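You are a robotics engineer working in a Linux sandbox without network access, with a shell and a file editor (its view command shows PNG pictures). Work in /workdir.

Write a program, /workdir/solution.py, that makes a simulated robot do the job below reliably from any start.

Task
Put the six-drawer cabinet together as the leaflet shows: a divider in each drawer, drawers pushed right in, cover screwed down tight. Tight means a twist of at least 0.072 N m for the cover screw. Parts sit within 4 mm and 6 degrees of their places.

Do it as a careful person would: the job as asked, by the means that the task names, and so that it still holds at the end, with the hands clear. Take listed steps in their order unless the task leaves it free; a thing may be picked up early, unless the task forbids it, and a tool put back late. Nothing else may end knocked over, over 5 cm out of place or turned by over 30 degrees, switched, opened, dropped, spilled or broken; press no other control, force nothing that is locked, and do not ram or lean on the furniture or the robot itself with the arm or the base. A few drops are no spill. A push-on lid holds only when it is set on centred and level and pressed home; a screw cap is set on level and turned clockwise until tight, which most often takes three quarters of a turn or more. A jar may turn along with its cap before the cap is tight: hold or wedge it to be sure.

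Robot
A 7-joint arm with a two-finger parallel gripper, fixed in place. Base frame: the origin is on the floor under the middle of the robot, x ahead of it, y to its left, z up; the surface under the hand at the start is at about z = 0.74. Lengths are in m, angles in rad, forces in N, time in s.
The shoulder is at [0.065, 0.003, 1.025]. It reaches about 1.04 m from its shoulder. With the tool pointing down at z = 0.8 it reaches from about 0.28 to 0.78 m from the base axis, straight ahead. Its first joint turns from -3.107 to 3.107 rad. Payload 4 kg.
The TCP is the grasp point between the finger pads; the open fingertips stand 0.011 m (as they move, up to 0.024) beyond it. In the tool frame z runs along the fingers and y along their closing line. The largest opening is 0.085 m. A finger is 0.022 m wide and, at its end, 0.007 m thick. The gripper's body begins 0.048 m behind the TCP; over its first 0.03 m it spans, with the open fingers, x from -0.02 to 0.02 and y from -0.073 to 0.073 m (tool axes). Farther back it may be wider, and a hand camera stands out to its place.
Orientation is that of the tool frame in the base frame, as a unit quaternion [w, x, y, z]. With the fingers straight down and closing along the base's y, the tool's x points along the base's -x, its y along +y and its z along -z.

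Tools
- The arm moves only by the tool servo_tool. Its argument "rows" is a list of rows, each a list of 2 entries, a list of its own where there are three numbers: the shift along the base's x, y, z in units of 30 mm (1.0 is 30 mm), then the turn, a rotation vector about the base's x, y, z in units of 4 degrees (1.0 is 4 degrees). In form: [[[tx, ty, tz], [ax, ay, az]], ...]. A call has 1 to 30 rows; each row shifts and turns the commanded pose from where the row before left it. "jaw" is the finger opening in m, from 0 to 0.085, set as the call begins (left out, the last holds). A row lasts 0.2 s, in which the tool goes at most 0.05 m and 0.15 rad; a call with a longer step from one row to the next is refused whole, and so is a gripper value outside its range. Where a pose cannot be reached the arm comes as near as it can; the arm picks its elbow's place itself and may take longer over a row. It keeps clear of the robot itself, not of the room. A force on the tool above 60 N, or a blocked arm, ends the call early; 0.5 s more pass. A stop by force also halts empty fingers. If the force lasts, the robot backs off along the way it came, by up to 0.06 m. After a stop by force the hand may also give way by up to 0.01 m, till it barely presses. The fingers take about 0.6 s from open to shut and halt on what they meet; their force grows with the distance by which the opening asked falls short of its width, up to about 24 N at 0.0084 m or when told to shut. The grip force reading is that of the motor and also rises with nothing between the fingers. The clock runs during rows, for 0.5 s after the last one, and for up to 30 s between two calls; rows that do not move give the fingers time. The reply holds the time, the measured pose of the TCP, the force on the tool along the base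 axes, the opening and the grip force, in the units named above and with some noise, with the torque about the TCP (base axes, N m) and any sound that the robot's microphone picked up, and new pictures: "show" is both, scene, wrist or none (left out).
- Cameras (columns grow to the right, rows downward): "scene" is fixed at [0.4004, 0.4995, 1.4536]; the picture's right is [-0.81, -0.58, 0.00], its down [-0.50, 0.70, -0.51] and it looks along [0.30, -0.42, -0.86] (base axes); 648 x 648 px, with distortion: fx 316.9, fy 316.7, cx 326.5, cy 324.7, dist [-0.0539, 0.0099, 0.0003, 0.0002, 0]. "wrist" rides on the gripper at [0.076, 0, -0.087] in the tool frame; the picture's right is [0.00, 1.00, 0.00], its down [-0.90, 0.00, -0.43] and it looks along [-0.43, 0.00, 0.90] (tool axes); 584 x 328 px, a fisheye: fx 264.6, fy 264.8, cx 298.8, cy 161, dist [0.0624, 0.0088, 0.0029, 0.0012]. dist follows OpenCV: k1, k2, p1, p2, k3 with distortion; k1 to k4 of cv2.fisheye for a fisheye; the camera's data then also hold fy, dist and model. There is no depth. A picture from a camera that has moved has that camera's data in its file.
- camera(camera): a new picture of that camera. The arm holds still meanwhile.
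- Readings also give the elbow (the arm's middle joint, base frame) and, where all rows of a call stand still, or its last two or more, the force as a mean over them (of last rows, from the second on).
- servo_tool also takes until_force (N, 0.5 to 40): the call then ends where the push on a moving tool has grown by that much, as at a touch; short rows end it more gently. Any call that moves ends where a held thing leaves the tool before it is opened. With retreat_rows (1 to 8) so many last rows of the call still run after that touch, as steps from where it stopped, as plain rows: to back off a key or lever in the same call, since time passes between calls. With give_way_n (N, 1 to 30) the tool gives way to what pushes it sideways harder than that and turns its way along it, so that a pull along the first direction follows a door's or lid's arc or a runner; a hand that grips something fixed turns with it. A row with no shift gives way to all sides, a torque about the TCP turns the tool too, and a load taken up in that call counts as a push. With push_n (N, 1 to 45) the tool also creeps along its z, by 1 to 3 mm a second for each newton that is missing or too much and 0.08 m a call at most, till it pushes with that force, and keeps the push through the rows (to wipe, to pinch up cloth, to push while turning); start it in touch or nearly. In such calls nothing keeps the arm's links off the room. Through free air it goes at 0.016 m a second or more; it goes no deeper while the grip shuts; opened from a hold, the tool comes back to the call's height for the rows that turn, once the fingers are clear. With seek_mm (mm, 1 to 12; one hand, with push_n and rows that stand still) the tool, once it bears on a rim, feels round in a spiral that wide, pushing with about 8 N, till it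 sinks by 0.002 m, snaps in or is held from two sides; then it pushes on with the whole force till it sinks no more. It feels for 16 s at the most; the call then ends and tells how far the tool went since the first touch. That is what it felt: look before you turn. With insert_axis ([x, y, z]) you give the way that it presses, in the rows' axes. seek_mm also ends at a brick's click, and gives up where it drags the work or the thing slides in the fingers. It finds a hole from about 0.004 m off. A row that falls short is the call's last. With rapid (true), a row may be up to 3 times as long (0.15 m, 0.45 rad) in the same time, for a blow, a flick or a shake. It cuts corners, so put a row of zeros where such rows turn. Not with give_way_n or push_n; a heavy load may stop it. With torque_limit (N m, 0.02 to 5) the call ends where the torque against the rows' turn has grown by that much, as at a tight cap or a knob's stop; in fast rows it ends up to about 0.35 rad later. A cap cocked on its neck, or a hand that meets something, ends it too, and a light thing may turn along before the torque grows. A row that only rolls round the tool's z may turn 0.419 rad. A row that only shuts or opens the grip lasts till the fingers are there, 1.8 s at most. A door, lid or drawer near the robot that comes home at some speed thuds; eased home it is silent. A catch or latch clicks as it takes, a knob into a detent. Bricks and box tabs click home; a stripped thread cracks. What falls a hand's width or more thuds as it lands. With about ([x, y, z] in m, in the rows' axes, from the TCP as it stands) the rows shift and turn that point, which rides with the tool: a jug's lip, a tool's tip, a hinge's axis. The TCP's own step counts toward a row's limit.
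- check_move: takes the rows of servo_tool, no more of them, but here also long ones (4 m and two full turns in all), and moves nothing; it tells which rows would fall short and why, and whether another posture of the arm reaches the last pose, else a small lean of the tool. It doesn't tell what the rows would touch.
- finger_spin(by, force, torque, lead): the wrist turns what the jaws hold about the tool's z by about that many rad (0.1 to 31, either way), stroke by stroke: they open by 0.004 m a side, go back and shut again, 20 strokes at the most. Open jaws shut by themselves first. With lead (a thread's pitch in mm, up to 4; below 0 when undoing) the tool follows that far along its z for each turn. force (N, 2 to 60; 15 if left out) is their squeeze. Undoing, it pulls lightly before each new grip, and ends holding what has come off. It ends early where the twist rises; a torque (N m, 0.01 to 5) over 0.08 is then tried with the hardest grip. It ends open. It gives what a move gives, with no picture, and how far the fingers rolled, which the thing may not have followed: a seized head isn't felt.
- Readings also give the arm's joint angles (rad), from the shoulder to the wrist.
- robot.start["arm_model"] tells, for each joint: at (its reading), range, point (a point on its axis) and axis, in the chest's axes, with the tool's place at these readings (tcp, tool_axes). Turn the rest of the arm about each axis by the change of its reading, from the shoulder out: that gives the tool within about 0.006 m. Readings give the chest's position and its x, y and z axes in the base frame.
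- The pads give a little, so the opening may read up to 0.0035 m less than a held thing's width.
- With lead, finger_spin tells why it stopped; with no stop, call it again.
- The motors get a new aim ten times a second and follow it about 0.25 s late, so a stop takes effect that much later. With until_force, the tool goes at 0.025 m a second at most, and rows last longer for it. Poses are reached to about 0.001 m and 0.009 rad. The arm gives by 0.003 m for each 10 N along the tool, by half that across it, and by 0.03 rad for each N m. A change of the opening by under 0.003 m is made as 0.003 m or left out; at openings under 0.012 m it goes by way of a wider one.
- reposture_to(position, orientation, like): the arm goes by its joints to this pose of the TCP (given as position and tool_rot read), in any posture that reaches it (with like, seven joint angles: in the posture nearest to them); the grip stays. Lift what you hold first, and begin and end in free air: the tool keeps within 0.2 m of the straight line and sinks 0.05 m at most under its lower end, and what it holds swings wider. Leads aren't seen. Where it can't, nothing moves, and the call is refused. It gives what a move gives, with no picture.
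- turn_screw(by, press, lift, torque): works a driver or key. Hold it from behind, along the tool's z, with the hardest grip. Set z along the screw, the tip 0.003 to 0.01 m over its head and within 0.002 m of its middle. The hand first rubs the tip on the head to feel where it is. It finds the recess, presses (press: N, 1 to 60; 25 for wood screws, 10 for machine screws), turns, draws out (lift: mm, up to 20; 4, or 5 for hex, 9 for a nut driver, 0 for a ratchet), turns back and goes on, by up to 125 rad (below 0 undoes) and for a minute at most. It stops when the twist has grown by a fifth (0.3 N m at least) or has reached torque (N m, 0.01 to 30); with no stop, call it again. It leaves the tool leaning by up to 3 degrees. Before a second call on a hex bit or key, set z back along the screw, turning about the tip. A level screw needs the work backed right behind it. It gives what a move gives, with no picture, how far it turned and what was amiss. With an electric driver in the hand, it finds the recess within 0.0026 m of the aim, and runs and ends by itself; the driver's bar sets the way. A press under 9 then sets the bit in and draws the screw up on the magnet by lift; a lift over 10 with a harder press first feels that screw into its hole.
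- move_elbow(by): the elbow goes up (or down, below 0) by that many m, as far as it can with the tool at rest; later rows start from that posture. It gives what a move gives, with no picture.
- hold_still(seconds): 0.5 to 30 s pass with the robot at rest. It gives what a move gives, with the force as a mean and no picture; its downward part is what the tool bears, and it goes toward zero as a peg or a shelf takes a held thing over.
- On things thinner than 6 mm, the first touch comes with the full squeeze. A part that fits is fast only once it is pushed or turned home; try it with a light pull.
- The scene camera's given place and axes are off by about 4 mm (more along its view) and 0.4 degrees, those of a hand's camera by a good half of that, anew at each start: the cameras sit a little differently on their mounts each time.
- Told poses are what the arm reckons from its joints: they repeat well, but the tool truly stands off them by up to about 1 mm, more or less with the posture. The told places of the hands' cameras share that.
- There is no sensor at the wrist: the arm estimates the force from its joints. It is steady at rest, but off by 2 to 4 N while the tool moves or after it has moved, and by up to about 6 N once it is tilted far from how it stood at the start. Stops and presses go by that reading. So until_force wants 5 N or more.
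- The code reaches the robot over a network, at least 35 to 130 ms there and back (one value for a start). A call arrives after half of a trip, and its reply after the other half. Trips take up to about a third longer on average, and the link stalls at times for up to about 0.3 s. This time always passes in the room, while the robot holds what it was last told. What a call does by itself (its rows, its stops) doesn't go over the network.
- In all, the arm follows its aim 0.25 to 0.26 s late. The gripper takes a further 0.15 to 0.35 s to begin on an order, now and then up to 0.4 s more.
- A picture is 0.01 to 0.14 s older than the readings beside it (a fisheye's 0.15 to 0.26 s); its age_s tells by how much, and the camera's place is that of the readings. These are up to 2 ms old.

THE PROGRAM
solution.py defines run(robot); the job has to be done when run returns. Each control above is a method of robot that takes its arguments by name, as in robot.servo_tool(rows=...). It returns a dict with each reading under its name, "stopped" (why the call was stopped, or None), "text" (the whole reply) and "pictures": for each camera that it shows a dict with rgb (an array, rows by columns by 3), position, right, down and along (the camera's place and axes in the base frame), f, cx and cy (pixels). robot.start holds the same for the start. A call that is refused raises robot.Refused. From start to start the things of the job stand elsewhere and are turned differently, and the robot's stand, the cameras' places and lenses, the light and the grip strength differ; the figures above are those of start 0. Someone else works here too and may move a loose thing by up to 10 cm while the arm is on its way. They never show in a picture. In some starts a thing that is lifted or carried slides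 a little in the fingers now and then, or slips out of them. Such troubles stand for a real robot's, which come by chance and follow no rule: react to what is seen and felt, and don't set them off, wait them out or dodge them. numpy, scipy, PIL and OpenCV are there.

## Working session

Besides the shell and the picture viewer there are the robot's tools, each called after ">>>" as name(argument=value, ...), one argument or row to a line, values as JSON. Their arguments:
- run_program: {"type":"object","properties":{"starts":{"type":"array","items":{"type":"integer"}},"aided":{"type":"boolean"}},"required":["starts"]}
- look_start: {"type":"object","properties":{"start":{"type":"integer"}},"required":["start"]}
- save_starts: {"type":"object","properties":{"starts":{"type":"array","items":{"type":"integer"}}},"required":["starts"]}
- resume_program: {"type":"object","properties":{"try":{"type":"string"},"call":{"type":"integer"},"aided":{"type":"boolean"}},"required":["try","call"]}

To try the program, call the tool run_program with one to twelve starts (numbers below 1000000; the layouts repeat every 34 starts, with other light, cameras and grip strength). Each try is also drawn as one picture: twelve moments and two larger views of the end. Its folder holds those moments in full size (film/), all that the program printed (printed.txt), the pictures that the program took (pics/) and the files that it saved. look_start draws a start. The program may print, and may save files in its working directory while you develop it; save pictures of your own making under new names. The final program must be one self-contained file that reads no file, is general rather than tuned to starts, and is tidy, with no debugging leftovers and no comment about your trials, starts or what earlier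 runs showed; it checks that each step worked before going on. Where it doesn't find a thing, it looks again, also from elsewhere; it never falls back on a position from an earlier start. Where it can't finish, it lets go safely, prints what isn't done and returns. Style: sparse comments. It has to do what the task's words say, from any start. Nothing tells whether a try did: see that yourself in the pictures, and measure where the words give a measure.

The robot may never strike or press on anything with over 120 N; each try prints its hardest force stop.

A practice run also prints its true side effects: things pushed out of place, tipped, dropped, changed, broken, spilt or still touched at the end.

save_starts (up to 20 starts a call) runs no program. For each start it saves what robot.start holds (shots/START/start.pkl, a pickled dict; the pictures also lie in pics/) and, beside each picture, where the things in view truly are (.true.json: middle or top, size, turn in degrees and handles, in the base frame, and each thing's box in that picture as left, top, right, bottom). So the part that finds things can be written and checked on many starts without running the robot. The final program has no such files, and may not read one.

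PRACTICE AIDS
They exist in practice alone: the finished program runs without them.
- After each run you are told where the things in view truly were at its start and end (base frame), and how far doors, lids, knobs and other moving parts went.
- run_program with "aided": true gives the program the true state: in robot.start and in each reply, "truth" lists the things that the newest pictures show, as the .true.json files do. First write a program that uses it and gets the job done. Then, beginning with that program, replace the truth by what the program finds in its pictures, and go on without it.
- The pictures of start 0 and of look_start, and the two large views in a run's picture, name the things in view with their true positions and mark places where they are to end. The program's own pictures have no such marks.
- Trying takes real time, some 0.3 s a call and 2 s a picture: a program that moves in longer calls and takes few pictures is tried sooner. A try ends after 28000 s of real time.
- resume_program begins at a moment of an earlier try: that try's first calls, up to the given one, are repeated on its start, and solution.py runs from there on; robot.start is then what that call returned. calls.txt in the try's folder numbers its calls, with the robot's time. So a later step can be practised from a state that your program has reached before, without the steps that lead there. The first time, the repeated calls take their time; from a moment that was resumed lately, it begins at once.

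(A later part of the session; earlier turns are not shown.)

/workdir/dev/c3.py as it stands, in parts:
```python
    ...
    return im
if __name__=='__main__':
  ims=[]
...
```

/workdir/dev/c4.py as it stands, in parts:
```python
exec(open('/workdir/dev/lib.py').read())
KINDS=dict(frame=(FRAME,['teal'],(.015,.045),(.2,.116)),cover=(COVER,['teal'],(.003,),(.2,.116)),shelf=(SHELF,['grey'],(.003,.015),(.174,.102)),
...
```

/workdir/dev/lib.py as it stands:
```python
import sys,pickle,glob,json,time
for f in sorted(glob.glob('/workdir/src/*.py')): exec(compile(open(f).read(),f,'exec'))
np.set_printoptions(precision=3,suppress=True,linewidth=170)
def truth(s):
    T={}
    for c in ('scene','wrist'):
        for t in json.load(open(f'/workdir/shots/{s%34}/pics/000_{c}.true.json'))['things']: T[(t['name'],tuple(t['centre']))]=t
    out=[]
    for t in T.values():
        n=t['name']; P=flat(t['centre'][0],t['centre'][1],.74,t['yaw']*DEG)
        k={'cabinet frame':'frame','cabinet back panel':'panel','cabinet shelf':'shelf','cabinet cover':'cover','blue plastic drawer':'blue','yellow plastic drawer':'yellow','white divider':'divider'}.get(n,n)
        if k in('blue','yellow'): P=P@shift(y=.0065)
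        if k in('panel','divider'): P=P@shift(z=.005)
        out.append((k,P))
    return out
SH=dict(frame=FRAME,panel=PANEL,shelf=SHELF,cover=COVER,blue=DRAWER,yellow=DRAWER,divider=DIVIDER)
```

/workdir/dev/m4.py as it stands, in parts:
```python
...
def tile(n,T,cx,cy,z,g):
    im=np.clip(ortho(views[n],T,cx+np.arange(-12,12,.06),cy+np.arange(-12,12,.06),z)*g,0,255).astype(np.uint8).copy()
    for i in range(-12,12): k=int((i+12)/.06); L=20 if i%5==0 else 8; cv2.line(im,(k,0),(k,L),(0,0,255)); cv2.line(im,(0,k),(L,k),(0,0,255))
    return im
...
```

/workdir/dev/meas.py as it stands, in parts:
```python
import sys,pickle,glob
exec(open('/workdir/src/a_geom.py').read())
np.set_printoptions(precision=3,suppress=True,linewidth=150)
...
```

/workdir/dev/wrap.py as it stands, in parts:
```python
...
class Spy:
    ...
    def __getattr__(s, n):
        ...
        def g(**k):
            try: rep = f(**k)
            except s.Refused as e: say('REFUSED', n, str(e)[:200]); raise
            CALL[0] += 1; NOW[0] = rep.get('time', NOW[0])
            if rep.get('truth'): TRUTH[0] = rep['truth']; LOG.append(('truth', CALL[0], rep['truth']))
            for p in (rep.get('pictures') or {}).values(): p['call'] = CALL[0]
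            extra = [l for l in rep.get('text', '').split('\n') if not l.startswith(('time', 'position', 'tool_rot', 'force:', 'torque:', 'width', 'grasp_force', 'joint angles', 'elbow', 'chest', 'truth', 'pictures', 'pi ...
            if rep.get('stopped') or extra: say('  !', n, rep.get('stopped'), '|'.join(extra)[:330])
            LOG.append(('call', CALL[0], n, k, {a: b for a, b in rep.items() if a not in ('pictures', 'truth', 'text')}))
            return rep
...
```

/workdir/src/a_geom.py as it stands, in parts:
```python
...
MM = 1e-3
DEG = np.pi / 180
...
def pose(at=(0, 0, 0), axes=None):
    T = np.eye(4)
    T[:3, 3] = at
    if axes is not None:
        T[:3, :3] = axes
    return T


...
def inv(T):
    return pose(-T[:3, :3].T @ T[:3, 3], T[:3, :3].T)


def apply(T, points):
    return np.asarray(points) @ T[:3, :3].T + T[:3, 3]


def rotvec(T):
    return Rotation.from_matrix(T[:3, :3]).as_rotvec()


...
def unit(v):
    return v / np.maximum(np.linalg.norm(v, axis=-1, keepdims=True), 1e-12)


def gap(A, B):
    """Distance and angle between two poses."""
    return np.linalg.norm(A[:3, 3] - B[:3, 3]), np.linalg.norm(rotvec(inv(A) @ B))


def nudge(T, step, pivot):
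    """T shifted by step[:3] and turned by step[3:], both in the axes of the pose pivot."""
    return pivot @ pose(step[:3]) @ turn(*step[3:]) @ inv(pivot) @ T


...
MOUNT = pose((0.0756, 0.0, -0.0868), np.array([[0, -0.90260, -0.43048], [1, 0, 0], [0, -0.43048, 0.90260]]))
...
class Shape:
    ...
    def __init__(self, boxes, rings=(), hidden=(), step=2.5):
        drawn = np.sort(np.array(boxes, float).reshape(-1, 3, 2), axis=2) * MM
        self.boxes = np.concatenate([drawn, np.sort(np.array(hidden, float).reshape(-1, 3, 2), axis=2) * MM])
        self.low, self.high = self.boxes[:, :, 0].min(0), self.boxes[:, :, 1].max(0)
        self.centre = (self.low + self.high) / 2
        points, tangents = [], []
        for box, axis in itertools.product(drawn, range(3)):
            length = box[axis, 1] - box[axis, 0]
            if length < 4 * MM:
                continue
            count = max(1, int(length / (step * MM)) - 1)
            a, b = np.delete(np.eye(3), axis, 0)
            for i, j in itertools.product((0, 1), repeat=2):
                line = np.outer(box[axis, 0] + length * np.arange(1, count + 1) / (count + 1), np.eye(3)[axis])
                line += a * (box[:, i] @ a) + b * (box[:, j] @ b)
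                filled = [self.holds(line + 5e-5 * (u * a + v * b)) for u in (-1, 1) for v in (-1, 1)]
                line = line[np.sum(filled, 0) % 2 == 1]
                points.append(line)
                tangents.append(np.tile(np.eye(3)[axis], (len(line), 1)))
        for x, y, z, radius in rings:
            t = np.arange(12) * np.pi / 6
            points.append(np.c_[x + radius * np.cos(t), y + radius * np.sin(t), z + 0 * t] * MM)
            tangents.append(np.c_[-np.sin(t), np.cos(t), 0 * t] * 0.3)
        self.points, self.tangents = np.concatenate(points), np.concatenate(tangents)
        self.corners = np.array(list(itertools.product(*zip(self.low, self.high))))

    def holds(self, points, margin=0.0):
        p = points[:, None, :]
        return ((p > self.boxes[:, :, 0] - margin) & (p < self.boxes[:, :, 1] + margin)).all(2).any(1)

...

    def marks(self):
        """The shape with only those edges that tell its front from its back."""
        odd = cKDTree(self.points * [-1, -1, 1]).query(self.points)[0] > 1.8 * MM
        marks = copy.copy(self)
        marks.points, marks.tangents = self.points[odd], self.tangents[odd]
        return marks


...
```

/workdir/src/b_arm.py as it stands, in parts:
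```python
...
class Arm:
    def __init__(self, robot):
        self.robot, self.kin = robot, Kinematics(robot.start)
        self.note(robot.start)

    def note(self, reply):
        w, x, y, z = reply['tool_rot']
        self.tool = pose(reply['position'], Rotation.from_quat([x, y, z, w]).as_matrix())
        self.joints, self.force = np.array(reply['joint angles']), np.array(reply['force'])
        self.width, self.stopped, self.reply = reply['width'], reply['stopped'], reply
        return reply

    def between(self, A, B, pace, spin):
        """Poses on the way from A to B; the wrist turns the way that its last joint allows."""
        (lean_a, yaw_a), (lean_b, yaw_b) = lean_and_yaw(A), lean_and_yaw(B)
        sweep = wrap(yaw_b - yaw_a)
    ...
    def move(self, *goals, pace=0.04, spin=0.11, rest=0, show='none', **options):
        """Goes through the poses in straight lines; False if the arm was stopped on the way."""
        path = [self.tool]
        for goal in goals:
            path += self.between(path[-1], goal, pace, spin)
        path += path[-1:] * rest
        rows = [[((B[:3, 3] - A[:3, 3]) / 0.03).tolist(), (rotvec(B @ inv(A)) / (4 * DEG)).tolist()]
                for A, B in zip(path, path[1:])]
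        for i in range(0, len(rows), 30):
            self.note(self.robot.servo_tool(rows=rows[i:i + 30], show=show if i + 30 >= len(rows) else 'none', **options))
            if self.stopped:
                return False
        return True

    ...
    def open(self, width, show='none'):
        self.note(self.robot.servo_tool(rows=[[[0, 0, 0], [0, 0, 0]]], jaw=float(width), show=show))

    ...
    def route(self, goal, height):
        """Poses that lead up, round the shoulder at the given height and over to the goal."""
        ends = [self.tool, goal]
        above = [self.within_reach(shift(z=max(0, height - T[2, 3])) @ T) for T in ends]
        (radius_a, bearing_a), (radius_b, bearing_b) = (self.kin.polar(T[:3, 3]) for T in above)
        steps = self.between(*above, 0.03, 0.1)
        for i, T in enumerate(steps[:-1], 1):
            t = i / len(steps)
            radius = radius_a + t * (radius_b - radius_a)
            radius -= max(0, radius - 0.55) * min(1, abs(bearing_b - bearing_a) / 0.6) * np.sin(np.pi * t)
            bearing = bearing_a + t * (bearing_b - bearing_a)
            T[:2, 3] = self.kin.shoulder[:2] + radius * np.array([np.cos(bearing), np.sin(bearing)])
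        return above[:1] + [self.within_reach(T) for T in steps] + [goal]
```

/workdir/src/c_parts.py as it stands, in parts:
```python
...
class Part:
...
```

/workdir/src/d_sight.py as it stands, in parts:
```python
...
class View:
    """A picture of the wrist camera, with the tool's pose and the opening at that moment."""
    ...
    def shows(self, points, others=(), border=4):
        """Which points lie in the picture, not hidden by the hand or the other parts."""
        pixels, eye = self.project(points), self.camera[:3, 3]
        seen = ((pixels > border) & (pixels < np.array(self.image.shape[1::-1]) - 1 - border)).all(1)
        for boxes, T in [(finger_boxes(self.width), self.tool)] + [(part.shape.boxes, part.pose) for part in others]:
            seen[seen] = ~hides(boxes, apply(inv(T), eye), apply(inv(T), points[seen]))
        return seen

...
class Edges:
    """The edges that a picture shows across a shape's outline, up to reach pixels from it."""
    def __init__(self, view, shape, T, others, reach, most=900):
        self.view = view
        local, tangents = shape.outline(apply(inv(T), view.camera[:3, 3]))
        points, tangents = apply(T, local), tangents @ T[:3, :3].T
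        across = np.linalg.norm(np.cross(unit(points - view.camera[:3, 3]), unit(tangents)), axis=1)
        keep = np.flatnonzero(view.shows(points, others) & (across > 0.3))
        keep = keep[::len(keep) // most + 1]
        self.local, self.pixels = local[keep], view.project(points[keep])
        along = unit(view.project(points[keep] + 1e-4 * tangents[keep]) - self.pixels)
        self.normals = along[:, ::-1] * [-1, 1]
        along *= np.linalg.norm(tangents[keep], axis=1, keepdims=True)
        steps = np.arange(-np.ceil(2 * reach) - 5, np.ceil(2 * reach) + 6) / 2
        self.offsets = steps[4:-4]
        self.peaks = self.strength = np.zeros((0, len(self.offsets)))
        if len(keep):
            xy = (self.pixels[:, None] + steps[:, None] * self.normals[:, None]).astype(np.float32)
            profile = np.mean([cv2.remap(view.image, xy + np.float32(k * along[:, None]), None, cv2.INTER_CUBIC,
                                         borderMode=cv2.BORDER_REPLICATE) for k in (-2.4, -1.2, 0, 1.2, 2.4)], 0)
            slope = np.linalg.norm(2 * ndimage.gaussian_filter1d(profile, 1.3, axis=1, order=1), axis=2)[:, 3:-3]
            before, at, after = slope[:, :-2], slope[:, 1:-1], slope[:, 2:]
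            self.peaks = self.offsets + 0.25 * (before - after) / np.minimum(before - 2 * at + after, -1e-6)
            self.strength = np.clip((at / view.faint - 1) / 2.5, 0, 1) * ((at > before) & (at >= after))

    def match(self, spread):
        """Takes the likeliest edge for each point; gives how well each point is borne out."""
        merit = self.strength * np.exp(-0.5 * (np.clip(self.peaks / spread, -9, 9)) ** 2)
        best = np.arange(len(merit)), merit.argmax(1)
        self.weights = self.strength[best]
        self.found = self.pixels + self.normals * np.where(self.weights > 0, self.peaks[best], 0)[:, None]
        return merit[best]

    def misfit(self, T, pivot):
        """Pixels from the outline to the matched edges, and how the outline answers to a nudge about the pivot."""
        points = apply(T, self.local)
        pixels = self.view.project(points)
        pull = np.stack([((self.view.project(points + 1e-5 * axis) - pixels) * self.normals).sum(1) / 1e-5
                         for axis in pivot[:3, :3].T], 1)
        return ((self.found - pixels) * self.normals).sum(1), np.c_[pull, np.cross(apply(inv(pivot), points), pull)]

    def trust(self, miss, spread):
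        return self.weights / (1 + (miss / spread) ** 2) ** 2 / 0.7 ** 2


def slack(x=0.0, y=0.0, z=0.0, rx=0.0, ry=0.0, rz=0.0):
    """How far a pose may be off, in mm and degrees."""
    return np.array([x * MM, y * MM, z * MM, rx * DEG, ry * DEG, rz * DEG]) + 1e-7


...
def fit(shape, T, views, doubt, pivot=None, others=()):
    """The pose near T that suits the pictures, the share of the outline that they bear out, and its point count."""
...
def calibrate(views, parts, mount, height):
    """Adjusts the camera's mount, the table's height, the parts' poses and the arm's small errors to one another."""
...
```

```bash
cd /workdir && sed -i "s/'truth', 'pictures', 'picture'))/'truth', 'pictures', 'picture', 'mean force', 'joints allow'))/" dev/wrap.py; grep -v 'servo_tool None' runs/007_start2/log.txt | cut -c1-170 | sed -n '72,175p' | grep -v ' mv err.*w16'; cat > dev/fv.py <<'E'
# fv.py run scale cols box(x0,y0,x1,y1|auto|full) idx...   overlay logged fits (cN = plain picture of call N)
exec(open('/workdir/dev/lib.py').read())
def load(run):
    global LOG,PIC
    import os
    d=glob.glob(f'/workdir/runs/*{run}')[-1] if not os.path.isdir(run) else run
    LOG=pickle.load(open(d+'/log.pkl','rb')); PIC={e[1]:(e[2],e[3],d) for e in LOG if e[0]=='view'}
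def view(call,cam=None):
    p,w,d=PIC[call]; p=dict(p); f=sorted(glob.glob(d+'/pics/*_wrist.png')); calls=sorted(PIC)
    best=[x for x in f if np.allclose(json.load(open(x[:-3]+'json'))['position'],p['position'],atol=6e-5)] if len(f)!=len(calls)+1 else [f[calls.index(call)+1]]
    p['rgb']=cv2.imread(best[0])[:,:,::-1].copy(); v=View(p,w,MOUNT); v.call=call
    if cam is not None: v.camera=cam
    return v
class O:
    def __init__(s,n,T): s.shape=globals()[n]; s.pose=T
def args(i):
    _,call,n,T,vs,doubt,pivot,oth,r=LOG[i]
    return globals()[n],T,[view(*v) for v in vs],doubt,pivot,[O(*o) for o in oth],r
def draw(v,items,box,sc,text='',others=()):
    x0,y0,x1,y1=box; im=v.image[y0:y1,x0:x1,::-1]; im=(im/np.percentile(im,99))**0.7
    im=cv2.resize(np.clip(im*255,0,255).astype(np.uint8),None,fx=sc,fy=sc,interpolation=cv2.INTER_CUBIC)
    for sh,T in items:
        e=Edges(v,sh,T,others,2); m=e.match(0.7)
        for u,k in zip(e.pixels,m): cv2.circle(im,tuple(np.round(((u-[x0,y0]+0.5)*sc-0.5)*16).astype(int)),14,(0,255,0) if k>.4 else (0,0,255),-1,cv2.LINE_AA,4)
    cv2.putText(im,text,(5,18),0,0.6,(0,0,255),2); return im
def sheet(ims,cols,out='/workdir/v/a.png'):
    while len(ims)%cols: ims.append(np.zeros_like(ims[0]))
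    cv2.imwrite(out,np.vstack([np.hstack(ims[i:i+cols]) for i in range(0,len(ims),cols)]))
if __name__=='__main__' and sys.argv[0].endswith('fv.py'):
    load(sys.argv[1]); sc=float(sys.argv[2]); box=(0,0,584,328) if sys.argv[4]=='full' else tuple(map(int,sys.argv[4].split(','))); ims=[]
    for a in sys.argv[5:]:
        if a[0]=='c': ims.append(draw(view(int(a[1:])),[],box,sc,a))
        else:
            A=[args(int(i)) for i in a.split('+')]; ims.append(draw(A[0][2][0],[(q[0],q[6][0]) for q in A],box,sc,a,A[0][5] if len(A)==1 else ()))
    sheet(ims,int(sys.argv[3]))
E
python dev/fv.py 007_start2 1.5 2 full 73+74 c28 c30 95+96
```

```text
  43   120    fit 131 DRAWER held (-0.2 -0.0 0.2 | 0.2 0.1 0.3) 0.66/221
  44   123    mv err (-0.2 -0.7 0.0 | -0.0 -0.2 0.0) z58.5 F [-0.1, -0.4, -1.3] w2.8 q-0.3 0.1
  45   124    fit 137 DRAWER held (0.3 -0.1 -0.1 | 0.1 -1.3 -0.2) 0.73/106
  46   125    mv err (0.1 0.7 0.2 | 0.0 0.0 -0.3) z58.6 F [1.1, 1.0, -2.4] w2.8 q-0.3 0.1
  46   125 release frame
  48   128    mv err (-0.1 -0.2 0.4 | 0.0 0.0 0.0) z108.7 F [0.3, -0.2, 0.3] w14.8 q-0.3 0.2
  48   128    fit 145 FRAME  (0.3 -0.1 -0.3 | -0.0 0.0 -0.0) 0.88/335
  48   128    fit 146 DRAWER  (-0.6 -0.5 -0.4 | -0.0 -0.0 -0.3) 0.68/189
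  48   128   =>  blue drawer (-57.6 -1.5 15.2 | -0.0 -0.0 -0.3)
  48   128 install blue drawer frame   
  48   128 take blue drawer lean0 w3
  49   134    mv err (0.5 -0.4 -0.6 | 0.1 0.1 0.1) z96.0 F [0.7, 1.0, 0.5] w18.0 q0.0 -1.9
  49   134    fit 150 DRAWER  (0.3 1.2 -0.2 | -0.0 0.0 0.1) 0.82/342
  50   135    mv err (-0.5 -0.1 0.4 | -0.0 0.2 0.0) z71.8 F [0.8, 0.3, 0.9] w18.0 q0.1 -1.9
  51   137    mv err (0.7 0.9 -0.3 | -0.2 -0.3 0.0) z41.1 F [-0.6, 0.3, -0.2] w18.0 q0.0 -1.9
  52   138    mv err (0.2 -0.1 0.2 | 0.1 0.1 0.0) z41.6 F [-0.3, -0.8, 0.5] w18.0 q0.0 -1.9
  54   142    mv err (-0.4 -0.4 0.4 | 0.0 0.0 0.0) z77.0 F [1.7, 0.3, -1.3] w2.8 q0.0 -1.9
  54   142    fit 162 DRAWER held (-0.7 0.5 -0.0 | -0.1 0.2 -0.1) 0.80/281
  54   142 insert frame  
  55   148    mv err (-0.4 -0.2 -0.2 | 0.1 0.1 -0.3) z111.8 F [1.2, 0.4, 0.3] w2.8 q-0.3 0.2
  55   148    fit 166 FRAME  (-0.0 0.6 -0.1 | -0.0 0.0 -0.0) 0.77/309
  55   148    fit 167 DRAWER held (-0.1 -0.2 0.2 | -0.3 -0.0 -0.2) 0.66/280
  56   149    mv err (0.6 -0.2 0.5 | -0.3 -0.1 -0.0) z96.6 F [1.0, 0.4, -1.0] w2.8 q-0.3 0.2
  56   149    fit 171 FRAME  (0.3 -0.4 0.2 | -0.0 0.0 0.0) 0.75/297
  56   149    fit 172 DRAWER held (0.0 0.1 0.0 | 0.0 0.0 0.0) 0.66/281
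  57   150    mv err (0.4 0.1 -0.6 | 0.2 0.2 -0.1) z95.7 F [1.4, -0.1, -1.7] w2.8 q-0.3 0.2
  58   152    mv err (0.1 0.3 0.1 | -0.1 -0.1 0.5) z88.4 F [0.0, 0.2, 0.2] w2.8 q-0.3 0.2
  59   153    fit 181 DRAWER held (-0.0 -0.1 0.0 | -0.1 0.0 -0.1) 0.60/243
  60   155    mv err (-0.4 -0.2 -0.0 | -0.1 0.0 -0.0) z59.3 F [0.9, 0.6, -1.2] w2.8 q-0.3 0.1
  61   156    fit 187 DRAWER held (-0.0 0.1 0.2 | 0.0 -0.0 -0.0) 0.68/234
  62   158    mv err (0.2 0.2 -0.1 | -0.1 0.1 -0.0) z59.4 F [1.0, 2.9, -2.5] w2.8 q-0.3 0.2
  62   158 release frame
  64   161    mv err (0.2 0.0 0.1 | 0.0 0.0 0.0) z109.9 F [2.1, 0.5, -0.4] w14.8 q-0.3 0.2
  64   161    fit 195 FRAME  (-0.1 -0.3 -0.4 | -0.0 0.0 0.0) 0.84/413
  64   161    fit 196 DRAWER  (0.8 0.1 -0.7 | 0.0 0.0 -0.7) 0.73/289
  64   161   =>  blue drawer (0.8 -0.9 14.9 | 0.0 0.0 -0.7)
  64   161 install blue drawer frame   
  64   161 take blue drawer lean0 w3
  65   166    mv err (-0.3 -0.1 -0.4 | -0.2 0.0 -0.1) z96.2 F [-0.2, -1.2, -2.1] w18.0 q-0.5 0.9
  65   166    fit 200 DRAWER  (1.7 -0.2 0.6 | 0.0 0.0 -0.1) 0.85/338
  66   167    mv err (-0.3 -0.4 -0.2 | 0.2 -0.0 -0.1) z72.0 F [-0.2, -0.7, -1.4] w18.0 q-0.5 0.9
  67   169    mv err (-0.2 0.3 0.3 | 0.2 -0.0 -0.1) z42.5 F [-0.3, 0.8, -1.3] w18.0 q-0.5 0.9
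  68   170    mv err (-0.4 0.3 -0.5 | 0.2 -0.0 -0.1) z41.7 F [-0.2, 0.9, -1.1] w18.0 q-0.5 0.9
  70   173    mv err (0.0 -0.4 0.4 | 0.0 0.0 0.0) z77.1 F [0.5, 0.6, -1.4] w2.8 q-0.5 0.9
  70   173    fit 212 DRAWER held (-0.0 0.8 0.1 | -0.2 0.4 -0.4) 0.77/281
  70   173 insert frame  
  71   178    mv err (-0.5 0.2 -0.4 | 0.1 -0.1 0.4) z110.7 F [-0.3, 0.2, -0.6] w2.8 q-0.3 0.2
  71   178    fit 216 FRAME  (0.2 0.3 0.4 | 0.0 -0.0 -0.0) 0.88/254
  71   178    fit 217 DRAWER held (0.1 -0.0 -0.0 | -0.1 0.1 -0.1) 0.70/281
  72   180    mv err (1.0 -0.2 0.2 | -0.0 -0.2 -0.1) z95.7 F [1.5, 1.3, -0.4] w2.8 q-0.3 0.2
  72   180    fit 221 FRAME  (-0.5 -0.0 0.2 | -0.0 0.0 -0.1) 0.79/296
  72   180    fit 222 DRAWER held (0.1 0.1 -0.1 | 0.1 -0.0 0.1) 0.68/281
  73   181    mv err (-0.2 0.4 0.0 | -0.3 0.2 -0.5) z95.6 F [0.8, 0.7, 0.5] w2.8 q-0.3 0.2
  74   183    mv err (-0.3 -0.6 0.1 | 0.1 -0.0 0.1) z87.7 F [1.8, -0.1, 0.8] w2.8 q-0.3 0.2
  75   184    fit 231 DRAWER held (0.2 -0.1 0.0 | -0.1 0.2 0.0) 0.63/281
  76   186    mv err (0.1 0.2 -0.7 | -0.3 0.2 0.4) z57.9 F [0.3, -0.6, -1.8] w2.8 q-0.3 0.2
  77   187    fit 237 DRAWER held (-0.2 0.1 -0.3 | 0.4 -0.3 0.1) 0.56/229
  78   189    mv err (0.1 -0.3 -0.1 | 0.5 0.3 -0.2) z58.3 F [0.5, -0.2, -0.3] w2.8 q-0.3 0.2
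  78   189 release frame
  80   192    mv err (-0.4 -0.1 -0.3 | -0.1 -0.1 0.1) z108.3 F [0.5, 0.0, -1.1] w14.8 q-0.3 0.2
  80   192    fit 245 FRAME  (-0.0 -0.0 -0.4 | -0.0 0.0 0.2) 0.81/370
  80   192    fit 246 DRAWER  (0.7 0.0 -0.5 | -0.0 0.0 -0.3) 0.67/287
  80   192   =>  blue drawer (57.7 -1.0 15.1 | -0.0 0.0 -0.3)
  80   192 install divider blue drawer  
  80   192 take divider lean0 w3
  81   197    mv err (0.1 0.5 0.3 | -0.0 0.2 -0.1) z96.9 F [-0.1, 1.1, -0.4] w18.0 q-0.6 0.7
  81   197    fit 250 RACK  (0.8 0.2 0.7 | -0.0 -0.0 -0.0) 0.79/537
  81   197    fit 251 DIVIDER  (0.4 0.1 0.0 | -0.0 0.0 -0.1) 0.99/83
  82   198    mv err (0.2 -0.5 0.0 | 0.2 0.0 0.2) z72.3 F [0.1, 0.0, -1.1] w18.0 q-0.6 0.7
  83   200    mv err (0.1 -0.1 -0.1 | 0.2 0.0 0.2) z42.2 F [-0.4, -0.2, -1.7] w18.0 q-0.5 0.6
  84   201    mv err (0.2 0.2 0.1 | -0.2 -0.4 -0.5) z42.4 F [-0.2, 1.0, -1.4] w18.0 q-0.5 0.6
  86   204    mv err (0.1 -0.4 0.0 | 0.1 -0.1 0.0) z77.4 F [0.8, 0.4, -1.2] w2.8 q-0.5 0.7
  86   204    fit 263 DIVIDER held (-0.2 1.1 0.1 | -0.2 -0.1 0.1) 0.86/71
  86   204 insert blue drawer  
  87   209    mv err (-0.0 0.8 -0.2 | -0.0 0.1 0.4) z104.7 F [-0.1, 0.7, 0.2] w2.8 q-0.3 0.2
  87   209    fit 267 DRAWER  (0.3 -0.0 0.4 | -0.0 -0.0 0.1) 0.74/164
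  87   209    fit 268 DIVIDER held (-0.1 0.0 -0.0 | -0.2 -0.1 0.0) 0.86/71
  88   211    mv err (-0.6 2.8 0.7 | -0.4 0.0 0.1) z89.9 F [-2.1, 3.3, 1.0] w2.8 q-0.3 0.2
  88   211    fit 272 DRAWER  (0.1 0.9 0.5 | -0.0 -0.0 0.6) 0.63/137
  88   211    fit 273 DIVIDER held (0.0 0.0 -0.0 | -0.1 0.0 -0.0) 0.73/44
  89   212    mv err (0.6 0.1 0.1 | 0.2 -0.1 0.1) z89.8 F [-1.4, 3.8, 1.2] w2.8 q-0.3 0.3
  90   214   ! servo_tool stopped in row 5: the force on the tool changed by as much as was asked; the commanded pose now lies on the row's line, as far along as the tool
  90   214    mv err (-1.8 3.3 5.1 | -0.4 -0.5 -0.0) z86.8 F [-3.3, 3.3, 0.1] w2.8 q-0.3 0.2
  91   215    fit 282 DIVIDER held (0.0 0.0 -0.0 | -0.1 0.0 -0.0) 0.75/42
  92   216   ! servo_tool stopped in row 3: the force on the tool changed by as much as was asked; the commanded pose now lies on the row's line, as far along as the tool
  92   216    mv err (-1.7 4.3 28.0 | -0.8 -0.7 -0.0) z85.7 F [-2.8, 3.5, 1.1] w2.8 q-0.3 0.2
  93   217    fit 288 DIVIDER held (0.0 -0.0 -0.0 | -0.0 0.0 -0.0) 0.73/40
  93   217 release blue drawer
  95   221    mv err (1.0 -2.3 0.2 | 0.2 0.3 -0.0) z136.3 F [2.0, 2.6, -1.6] w14.8 q-0.3 0.3
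  95   221    fit 294 DRAWER  (-0.7 -0.8 -0.3 | 0.0 -0.0 -0.6) 0.86/208
  95   221    fit 295 DIVIDER  (-0.1 3.1 -0.0 | -0.0 -0.0 0.4) 0.27/86
  95   221   MISHAP in install the divider is not where it was
  95   221 , in run
    try: (MAIN if 'MAIN' in globals() else _run)(Spy(robot))
         ~~~~~~~~~~~~~~~~~~~~~~~~~~~~~~~~~~~~~~~^^^^^^^^^^^^
  File "solution.py", line 847, in run
    Job(robot).assemble()
    ~~~~~~~~~~~~~~~~~~~^^
  File "solution.py", line 840, in assemble
    self.row('blue drawer', 0.0156)
    ~~~~~~~~^^^^^^^^^^^^^^^^^^^^^^^
  File "solution.py", line 835, in row
    self.install('divider', drawer, shift(z=0.0033), 0.029)
    ~~~~~~~~~~~~^^^^^^^^^^^^^^^^^^^^^^^^^^^^^^^^^^^^^^^^^^^
```

View /workdir/v/a.png

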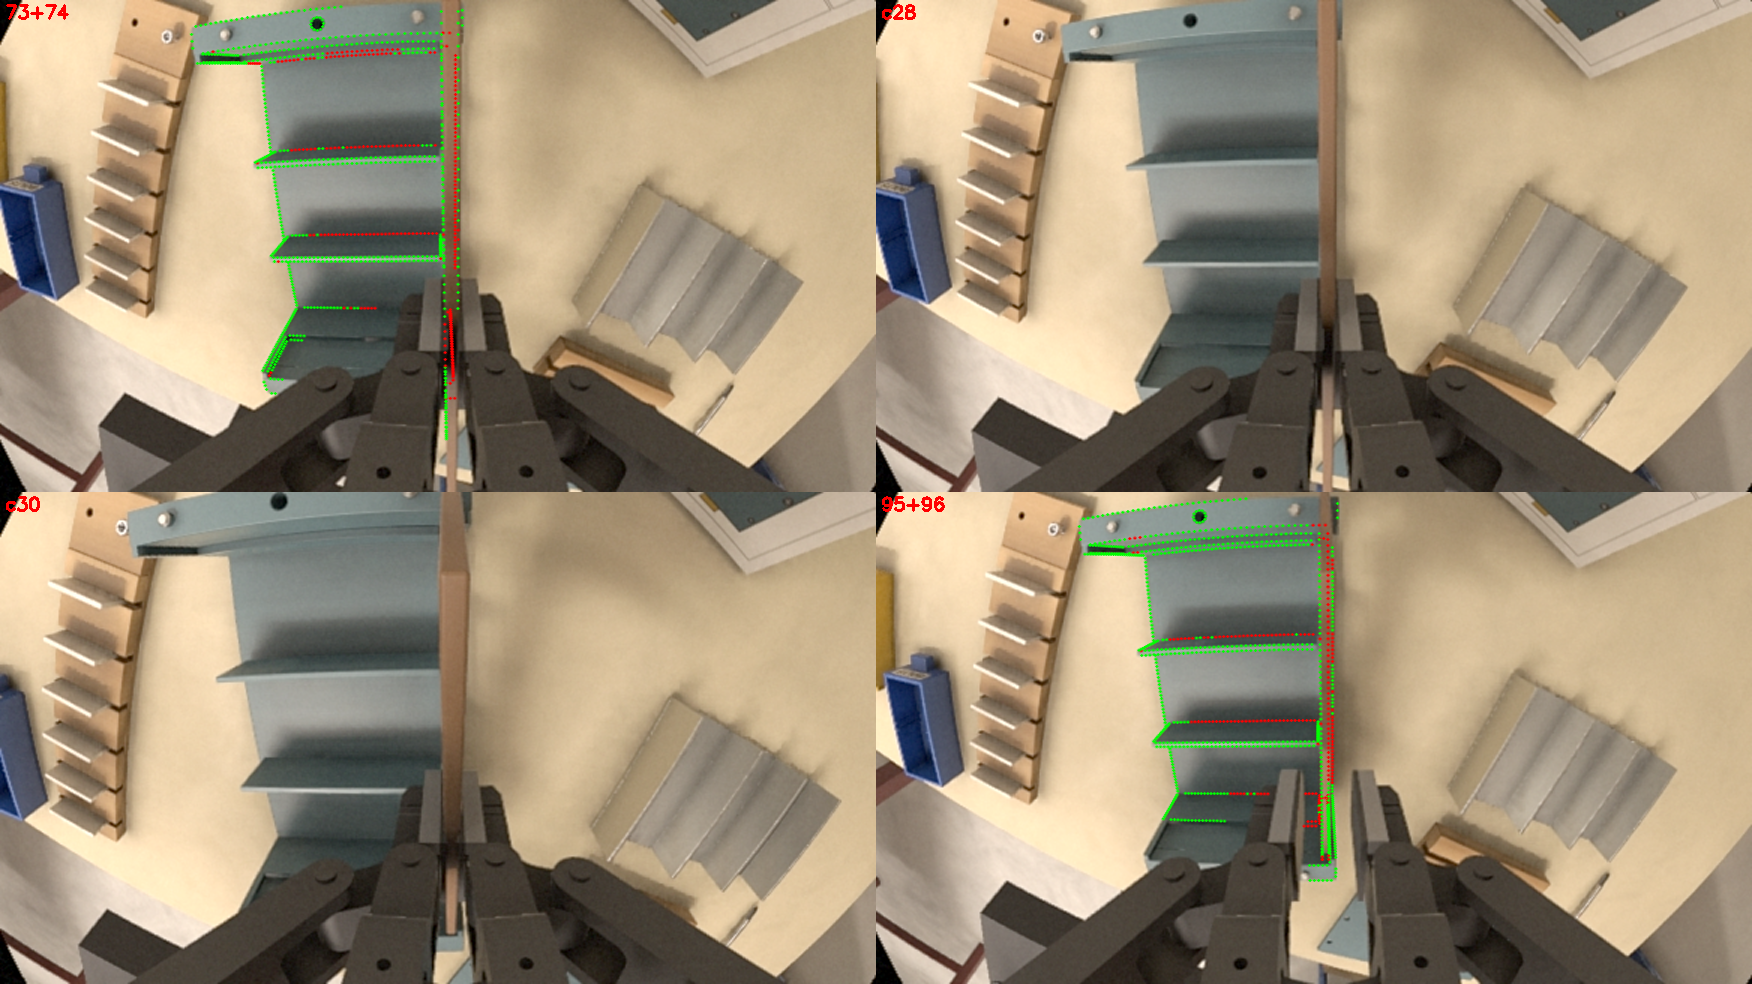

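```bash
cd /workdir && python dev/fv.py 007_start2 1.5 2 full 250+251 267+268 272+273 c93 c95 245+246
```

```text
(no output)
```

View /workdir/v/a.png

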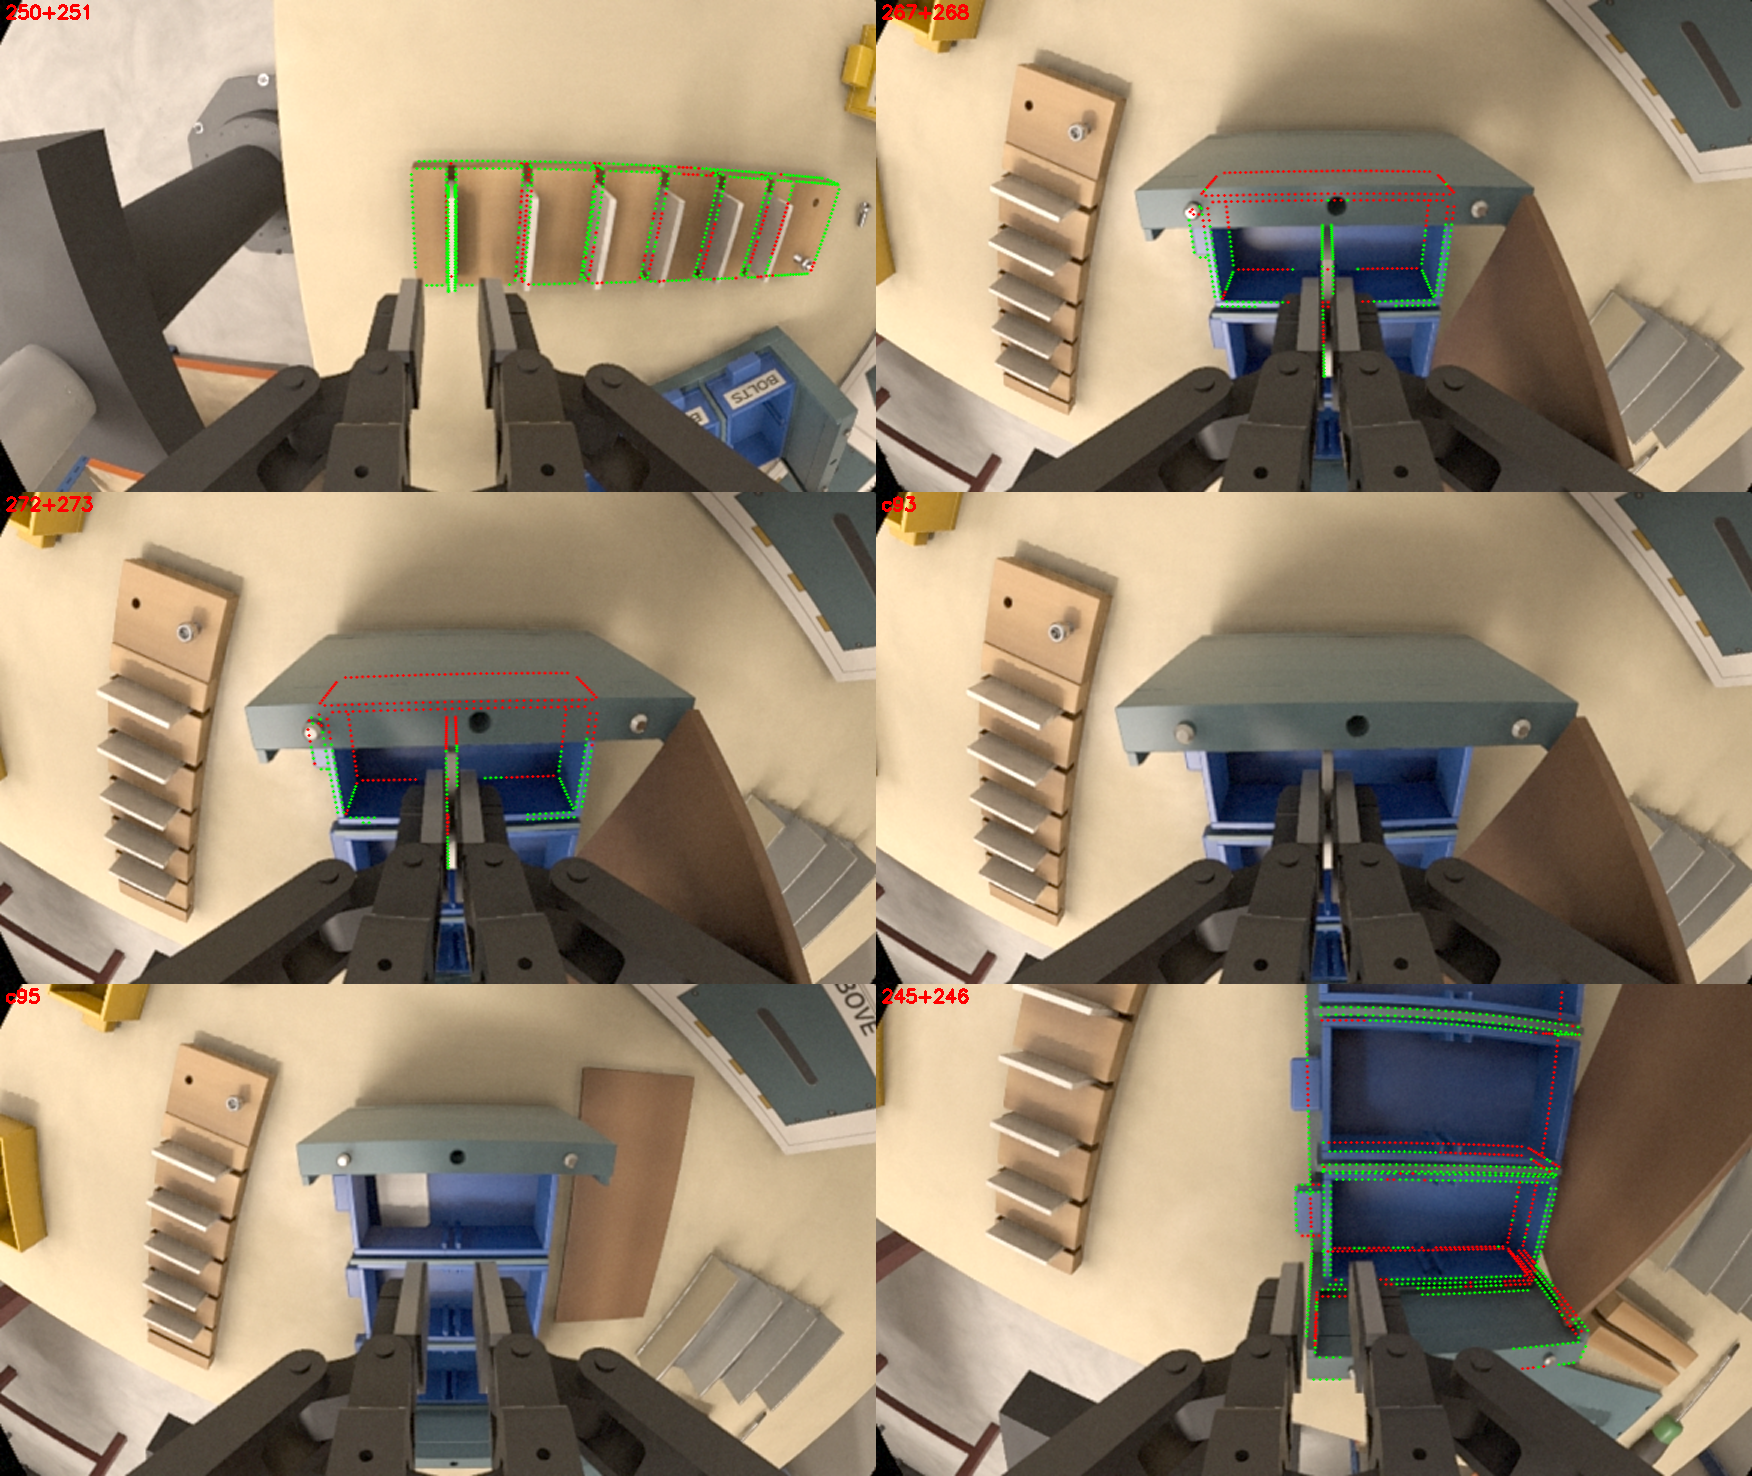

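```bash
cd /workdir && cat > dev/q1.py <<'E'
exec(open('/workdir/dev/lib.py').read())
L=pickle.load(open(sys.argv[1]+'/log.pkl','rb')); C=None; out=[]
for e in L:
    if e[0]!='call': continue
    _,n,name,k,r=e; w,x,y,z=r['tool_rot']; M=pose(r['position'],Rotation.from_quat([x,y,z,w]).as_matrix())
    if C is None or name!='servo_tool' or r['stopped']: C=M.copy(); print(n,'reset'); continue
    for t,a in k['rows']:
        C[:3,3]+=np.array(t)*.03; C[:3,:3]=Rotation.from_rotvec(np.array(a)*4*DEG).as_matrix()@C[:3,:3]
    if 32<n<72: print(n,len(k['rows']),'uf' if 'until_force' in k else '  ',((M-C)[:3,3]*1e3).round(1),(rotvec(M@inv(C))/DEG).round(2))
print(r.keys())
E
python dev/q1.py runs/007_start2
```

```text
1 reset
29 reset
33 29    [-0.9 -0.9 -0.2] [0.17 0.38 0.26]
34 1    [-1.3 -0.5 -0.2] [-0.05  0.4   0.27]
35 8 uf [-1.5 -0.8  0.2] [-0.17  0.41  0.27]
36 2    [-1.7 -1.1 -0.1] [-0.28  0.42  0.27]
37 1    [-1.8 -1.2 -0.1] [0.16 0.15 0.28]
38 7    [-1.5 -1.1  0.6] [-0.17  0.41  0.28]
39 26    [-1.8 -0.2 -0.1] [-0.22  0.35  0.13]
40 4    [-1.5 -0.5 -0.2] [-0.32  0.42  0.04]
41 3    [-1.6 -0.7  0.3] [-0.3   0.47  0.22]
42 5 uf [-1.4 -0.6  0.5] [-0.3   0.62  0.4 ]
43 2    [-1.6 -0.7  0.4] [-0.3   0.62  0.4 ]
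44 8 uf [-1.8 -1.3  0.4] [-0.32  0.46  0.42]
45 2    [-1.8 -1.3  0.3] [-0.32  0.46  0.42]
46 4 uf [-1.7 -0.7  0.5] [-0.29  0.48  0.15]
47 1    [-1.7 -0.9  0.2] [-0.26  0.37  0.15]
48 6    [-1.8 -1.1  0.6] [-0.26  0.37  0.15]
49 27    [-1.3 -1.5 -0. ] [0.49 0.26 0.3 ]
50 1    [-1.8 -1.7  0.4] [0.47 0.42 0.32]
51 8 uf [-1.1 -0.8  0.2] [0.25 0.15 0.34]
52 2    [-0.9 -1.   0.4] [0.33 0.24 0.37]
53 1    [-0.9 -1.   0.4] [0.33 0.24 0.37]
54 7    [-1.3 -1.4  0.8] [0.33 0.24 0.37]
55 27    [-1.7 -1.6  0.6] [-0.22  0.32  0.1 ]
56 4    [-1.1 -1.8  1.1] [-0.51  0.21  0.07]
57 3    [-0.7 -1.7  0.6] [-0.36  0.42 -0.02]
58 4 uf [-0.7 -1.5  0.7] [-0.49  0.33  0.47]
59 2    [-0.6 -1.4  0.8] [-0.49  0.33  0.47]
60 8 uf [-0.9 -1.5  0.8] [-0.57  0.35  0.43]
61 2    [-0.9 -1.5  1.1] [-0.54  0.23  0.43]
62 4 uf [-0.8 -1.3  1. ] [-0.6   0.3   0.42]
63 1    [-0.6 -1.6  1.4] [-0.27  0.38  0.17]
64 6    [-0.4 -1.6  1.5] [-0.27  0.38  0.17]
65 21    [-0.7 -1.7  1.1] [-0.62 -0.06  0.04]
66 1    [-0.9 -2.1  1. ] [-0.46 -0.06 -0.03]
67 7 uf [-1.1 -1.9  1.3] [-0.3  -0.06 -0.1 ]
68 2    [-1.5 -1.6  0.8] [-0.14 -0.06 -0.18]
69 1    [-0.9 -1.5  0.8] [-0.54 -0.14  0.15]
70 7    [-0.9 -1.9  1.2] [-0.54 -0.14  0.15]
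71 23    [-1.4 -1.7  0.8] [-0.26  0.33  0.52]
90 reset
92 reset
dict_keys(['stopped', 'time', 'position', 'tool_rot', 'force', 'mean force', 'torque', 'width', 'grasp_force', 'joint angles', 'elbow', "joints allow a turn about the tool's z of", 'chest position', 'chest axes'])
```

```bash
cd /workdir && python - <<'E'
s=open('src/a_geom.py').read()
a=s.index("            length = box[axis, 1]"); b=s.index("        for x, y, z, radius in rings")
s=s[:a]+'''            length = box[axis, 1] - box[axis, 0]
            if length < 4 * MM and len(drawn) > 1:
                continue
            count = max(3, int(length / (step * MM)) - 1)
            a, b = np.delete(np.eye(3), axis, 0)
            for i, j in itertools.product((0, 1), repeat=2):
                line = np.outer(box[axis, 0] + length * np.arange(1, count + 1) / (count + 1), np.eye(3)[axis])
                line += a * (box[:, i] @ a) + b * (box[:, j] @ b)
                filled = [self.holds(line + 5e-5 * (u * a + v * b)) for u in (-1, 1) for v in (-1, 1)]
                line = line[np.sum(filled, 0) % 2 == 1]
                points.append(line)
                tangents.append(np.tile(np.eye(3)[axis] * min(1, length / (12 * MM)), (len(line), 1)))
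'''+s[b:]
s=s.replace('''    def marks(self):
        """The shape with only those edges that tell its front from its back."""
        odd = cKDTree(self.points * [-1, -1, 1]).query(self.points)[0] > 1.8 * MM
        marks = copy.copy(self)
        marks.points, marks.tangents = self.points[odd], self.tangents[odd]
        return marks
''','''    def only(self, chosen):
        part = copy.copy(self)
        part.points, part.tangents = self.points[chosen], self.tangents[chosen]
        return part

    def marks(self):
        """The shape with only those edges that tell its front from its back."""
        return self.only(cKDTree(self.points * [-1, -1, 1]).query(self.points)[0] > 1.8 * MM)


class Lines:
    """Straight edges (two ends in mm) and their mirror images in y, never hidden."""

    def __init__(self, ends):
        ends = np.concatenate([ends, np.array(ends) * [1, -1, 1]]) * MM
        self.points = np.concatenate([np.linspace(a, b, 6) for a, b in ends])
        self.tangents = np.repeat(unit(ends[:, 1] - ends[:, 0]), 6, 0)

    def outline(self, eye):
        return self.points, self.tangents
''')
open('src/a_geom.py','w').write(s)
s=open('src/d_sight.py').read()
s=s.replace("keep = np.flatnonzero(view.shows(points, others) & (across > 0.3))","keep = np.flatnonzero((isinstance(shape, Lines) | view.shows(points, others)) & (across > 0.3))")
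open('src/d_sight.py','w').write(s)
s=open('src/b_arm.py').read()
s=s.replace('''        self.note(robot.start)

    def note(self, reply):
        w, x, y, z = reply['tool_rot']
        self.tool = pose(reply['position'], Rotation.from_quat([x, y, z, w]).as_matrix())
''','''        self.note(robot.start)

    def note(self, reply, aim=None):
        """Takes in a reply. Rows go on from the commanded pose, which the measured one scatters about."""
        w, x, y, z = reply['tool_rot']
        self.tool = pose(reply['position'], Rotation.from_quat([x, y, z, w]).as_matrix())
        if aim is None or reply['stopped'] or gap(aim, self.tool)[0] > 6 * MM:
            self.aim, self.readings = self.tool, 1
        else:
            self.readings = min(self.readings + 1, 5)
            self.aim = nudge(aim, np.r_[apply(inv(aim), self.tool[:3, 3]), rotvec(inv(aim) @ self.tool)] / self.readings, aim)
''').replace("path = [self.tool]","path = [self.aim]").replace("""            self.note(self.robot.servo_tool(rows=rows[i:i + 30], show=show if i + 30 >= len(rows) else 'none', **options))
""","""            reply = self.robot.servo_tool(rows=rows[i:i + 30], show=show if i + 30 >= len(rows) else 'none', **options)
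            self.note(reply, path[min(i + 30, len(rows))])
""").replace("jaw=float(width), show=show))","jaw=float(width), show=show), self.aim)").replace("ends = [self.tool, goal]","ends = [self.aim, goal]")
open('src/b_arm.py','w').write(s)
E
cat > dev/c5.py <<'E'
exec(open('/workdir/dev/lib.py').read())
D=[]
for s in range(6):
    V_=pickle.load(open(f'runs/006_start{s}/views.pkl','rb')); vs=[View(p,r['width'],MOUNT) for n,p,r in V_]
    parts=[Part({'blue':'blue drawer','yellow':'yellow drawer'}.get(k,k),P) for k,P in truth(s) if k in SH and k not in('divider','panel')]
    m,h=calibrate(vs,parts,MOUNT,.74); v=vs[0]; v.image=np.mean([u.image for u in vs],0); v.tool=np.eye(4); v.camera=m; v.faint=1.; D.append(v); print(s,h,(m-MOUNT)[:3,3]*1e3,v.width)
def pads(p):
    a,far,tip,tn,i,o,rear=p
    return Lines([[(far,a,-22),(far,a,5)],[(-6,a,tip),(6,a,tip)],[(11,45.5,tn),(11,48,tn)],[(11,i,-22),(11,i,6)],[(11,o,-22),(11,o,6)],[(11,45.5,rear),(11,48,rear)]])
p=np.array([42.6,-10.7,11.,9.3,44.,49.6,-26.]); free=[1,2,3,4,5,6]
Ts=[fit(pads(p),np.eye(4),[v],slack(2,2,2))[0] for v in D]
for sp in (2,2,1.5,1,1,.7,.7,.7):
    n=6+3*len(D); H=np.eye(n)*1e-6; b=np.zeros(n); R=[]
    for k,(v,T) in enumerate(zip(D,Ts)):
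        e=Edges(v,pads(p),T,(),2*sp); e.match(sp); miss,mo=e.misfit(T,np.eye(4)); J=np.zeros((len(miss),n)); J[:,6+3*k:9+3*k]=mo[:,:3]*MM
        for j,f in enumerate(free):
            q=p.copy(); q[f]+=1; J[:,j]=((pads(q).points-pads(p).points)*mo[:,:3]).sum(1)
        w=e.trust(miss,sp); H+=J.T@(J*w[:,None]); b+=J.T@(w*miss); R.append(miss)
        i=np.arange(6+3*k,9+3*k); H[i,i]+=1; b[i]-=T[:3,3]*1e3
    d=np.linalg.solve(H,b); p[free]+=d[:6]; Ts=[pose(d[6+3*k:9+3*k]*MM)@T for k,T in enumerate(Ts)]
print(p); print(np.array([T[:3,3]*1e3 for T in Ts])); print(np.mean(np.reshape(R,(6,12,6)),2))
E
python dev/c5.py
```

```text
0 0.7399625310606395 [-0.019  2.685  1.329] 0.0851
1 0.7391478383526905 [ 1.431 -0.463 -5.54 ] 0.0851
2 0.7398024609864695 [-0.803 -0.37   0.882] 0.0852
3 0.739552317323361 [ 1.745  2.371 -4.662] 0.0853
4 0.7395962349689558 [-0.292 -0.214  2.169] 0.0853
5 0.7395987310290547 [-1.709 -0.978  3.641] 0.0853
[ 42.6   -10.862  11.005   7.339  44.074  49.178 -26.418]
[[ 0.11   0.274  0.595]
 [-0.972  0.27   0.768]
 [ 0.054  0.164 -0.131]
 [ 0.06   0.393  0.123]
 [ 0.709  0.314 -0.798]
 [-0.069  0.559 -0.557]]
[[-0.068  0.039  0.249 -0.007 -0.014  0.043 -0.095  0.02   0.411  0.105 -0.045  0.034]
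 [-0.2    0.009  0.055  0.078 -0.059  0.302 -0.043  0.106  0.255  0.003  0.197  0.149]
 [ 0.013 -0.115 -0.164  0.082 -0.025  0.    -0.046 -0.063 -0.537  0.051  0.048  0.003]
 [-0.05  -0.09  -0.142  0.052  0.025  0.013  0.031 -0.131  0.011  0.034  0.099 -0.058]
 [-0.081 -0.094  0.396  0.178  0.098 -0.177  0.033 -0.015 -0.19  -0.115  0.01  -0.025]
 [ 0.138 -0.003 -0.163 -0.116  0.027  0.04  -0.106 -0.174 -0.123  0.193  0.076  0.052]]
```

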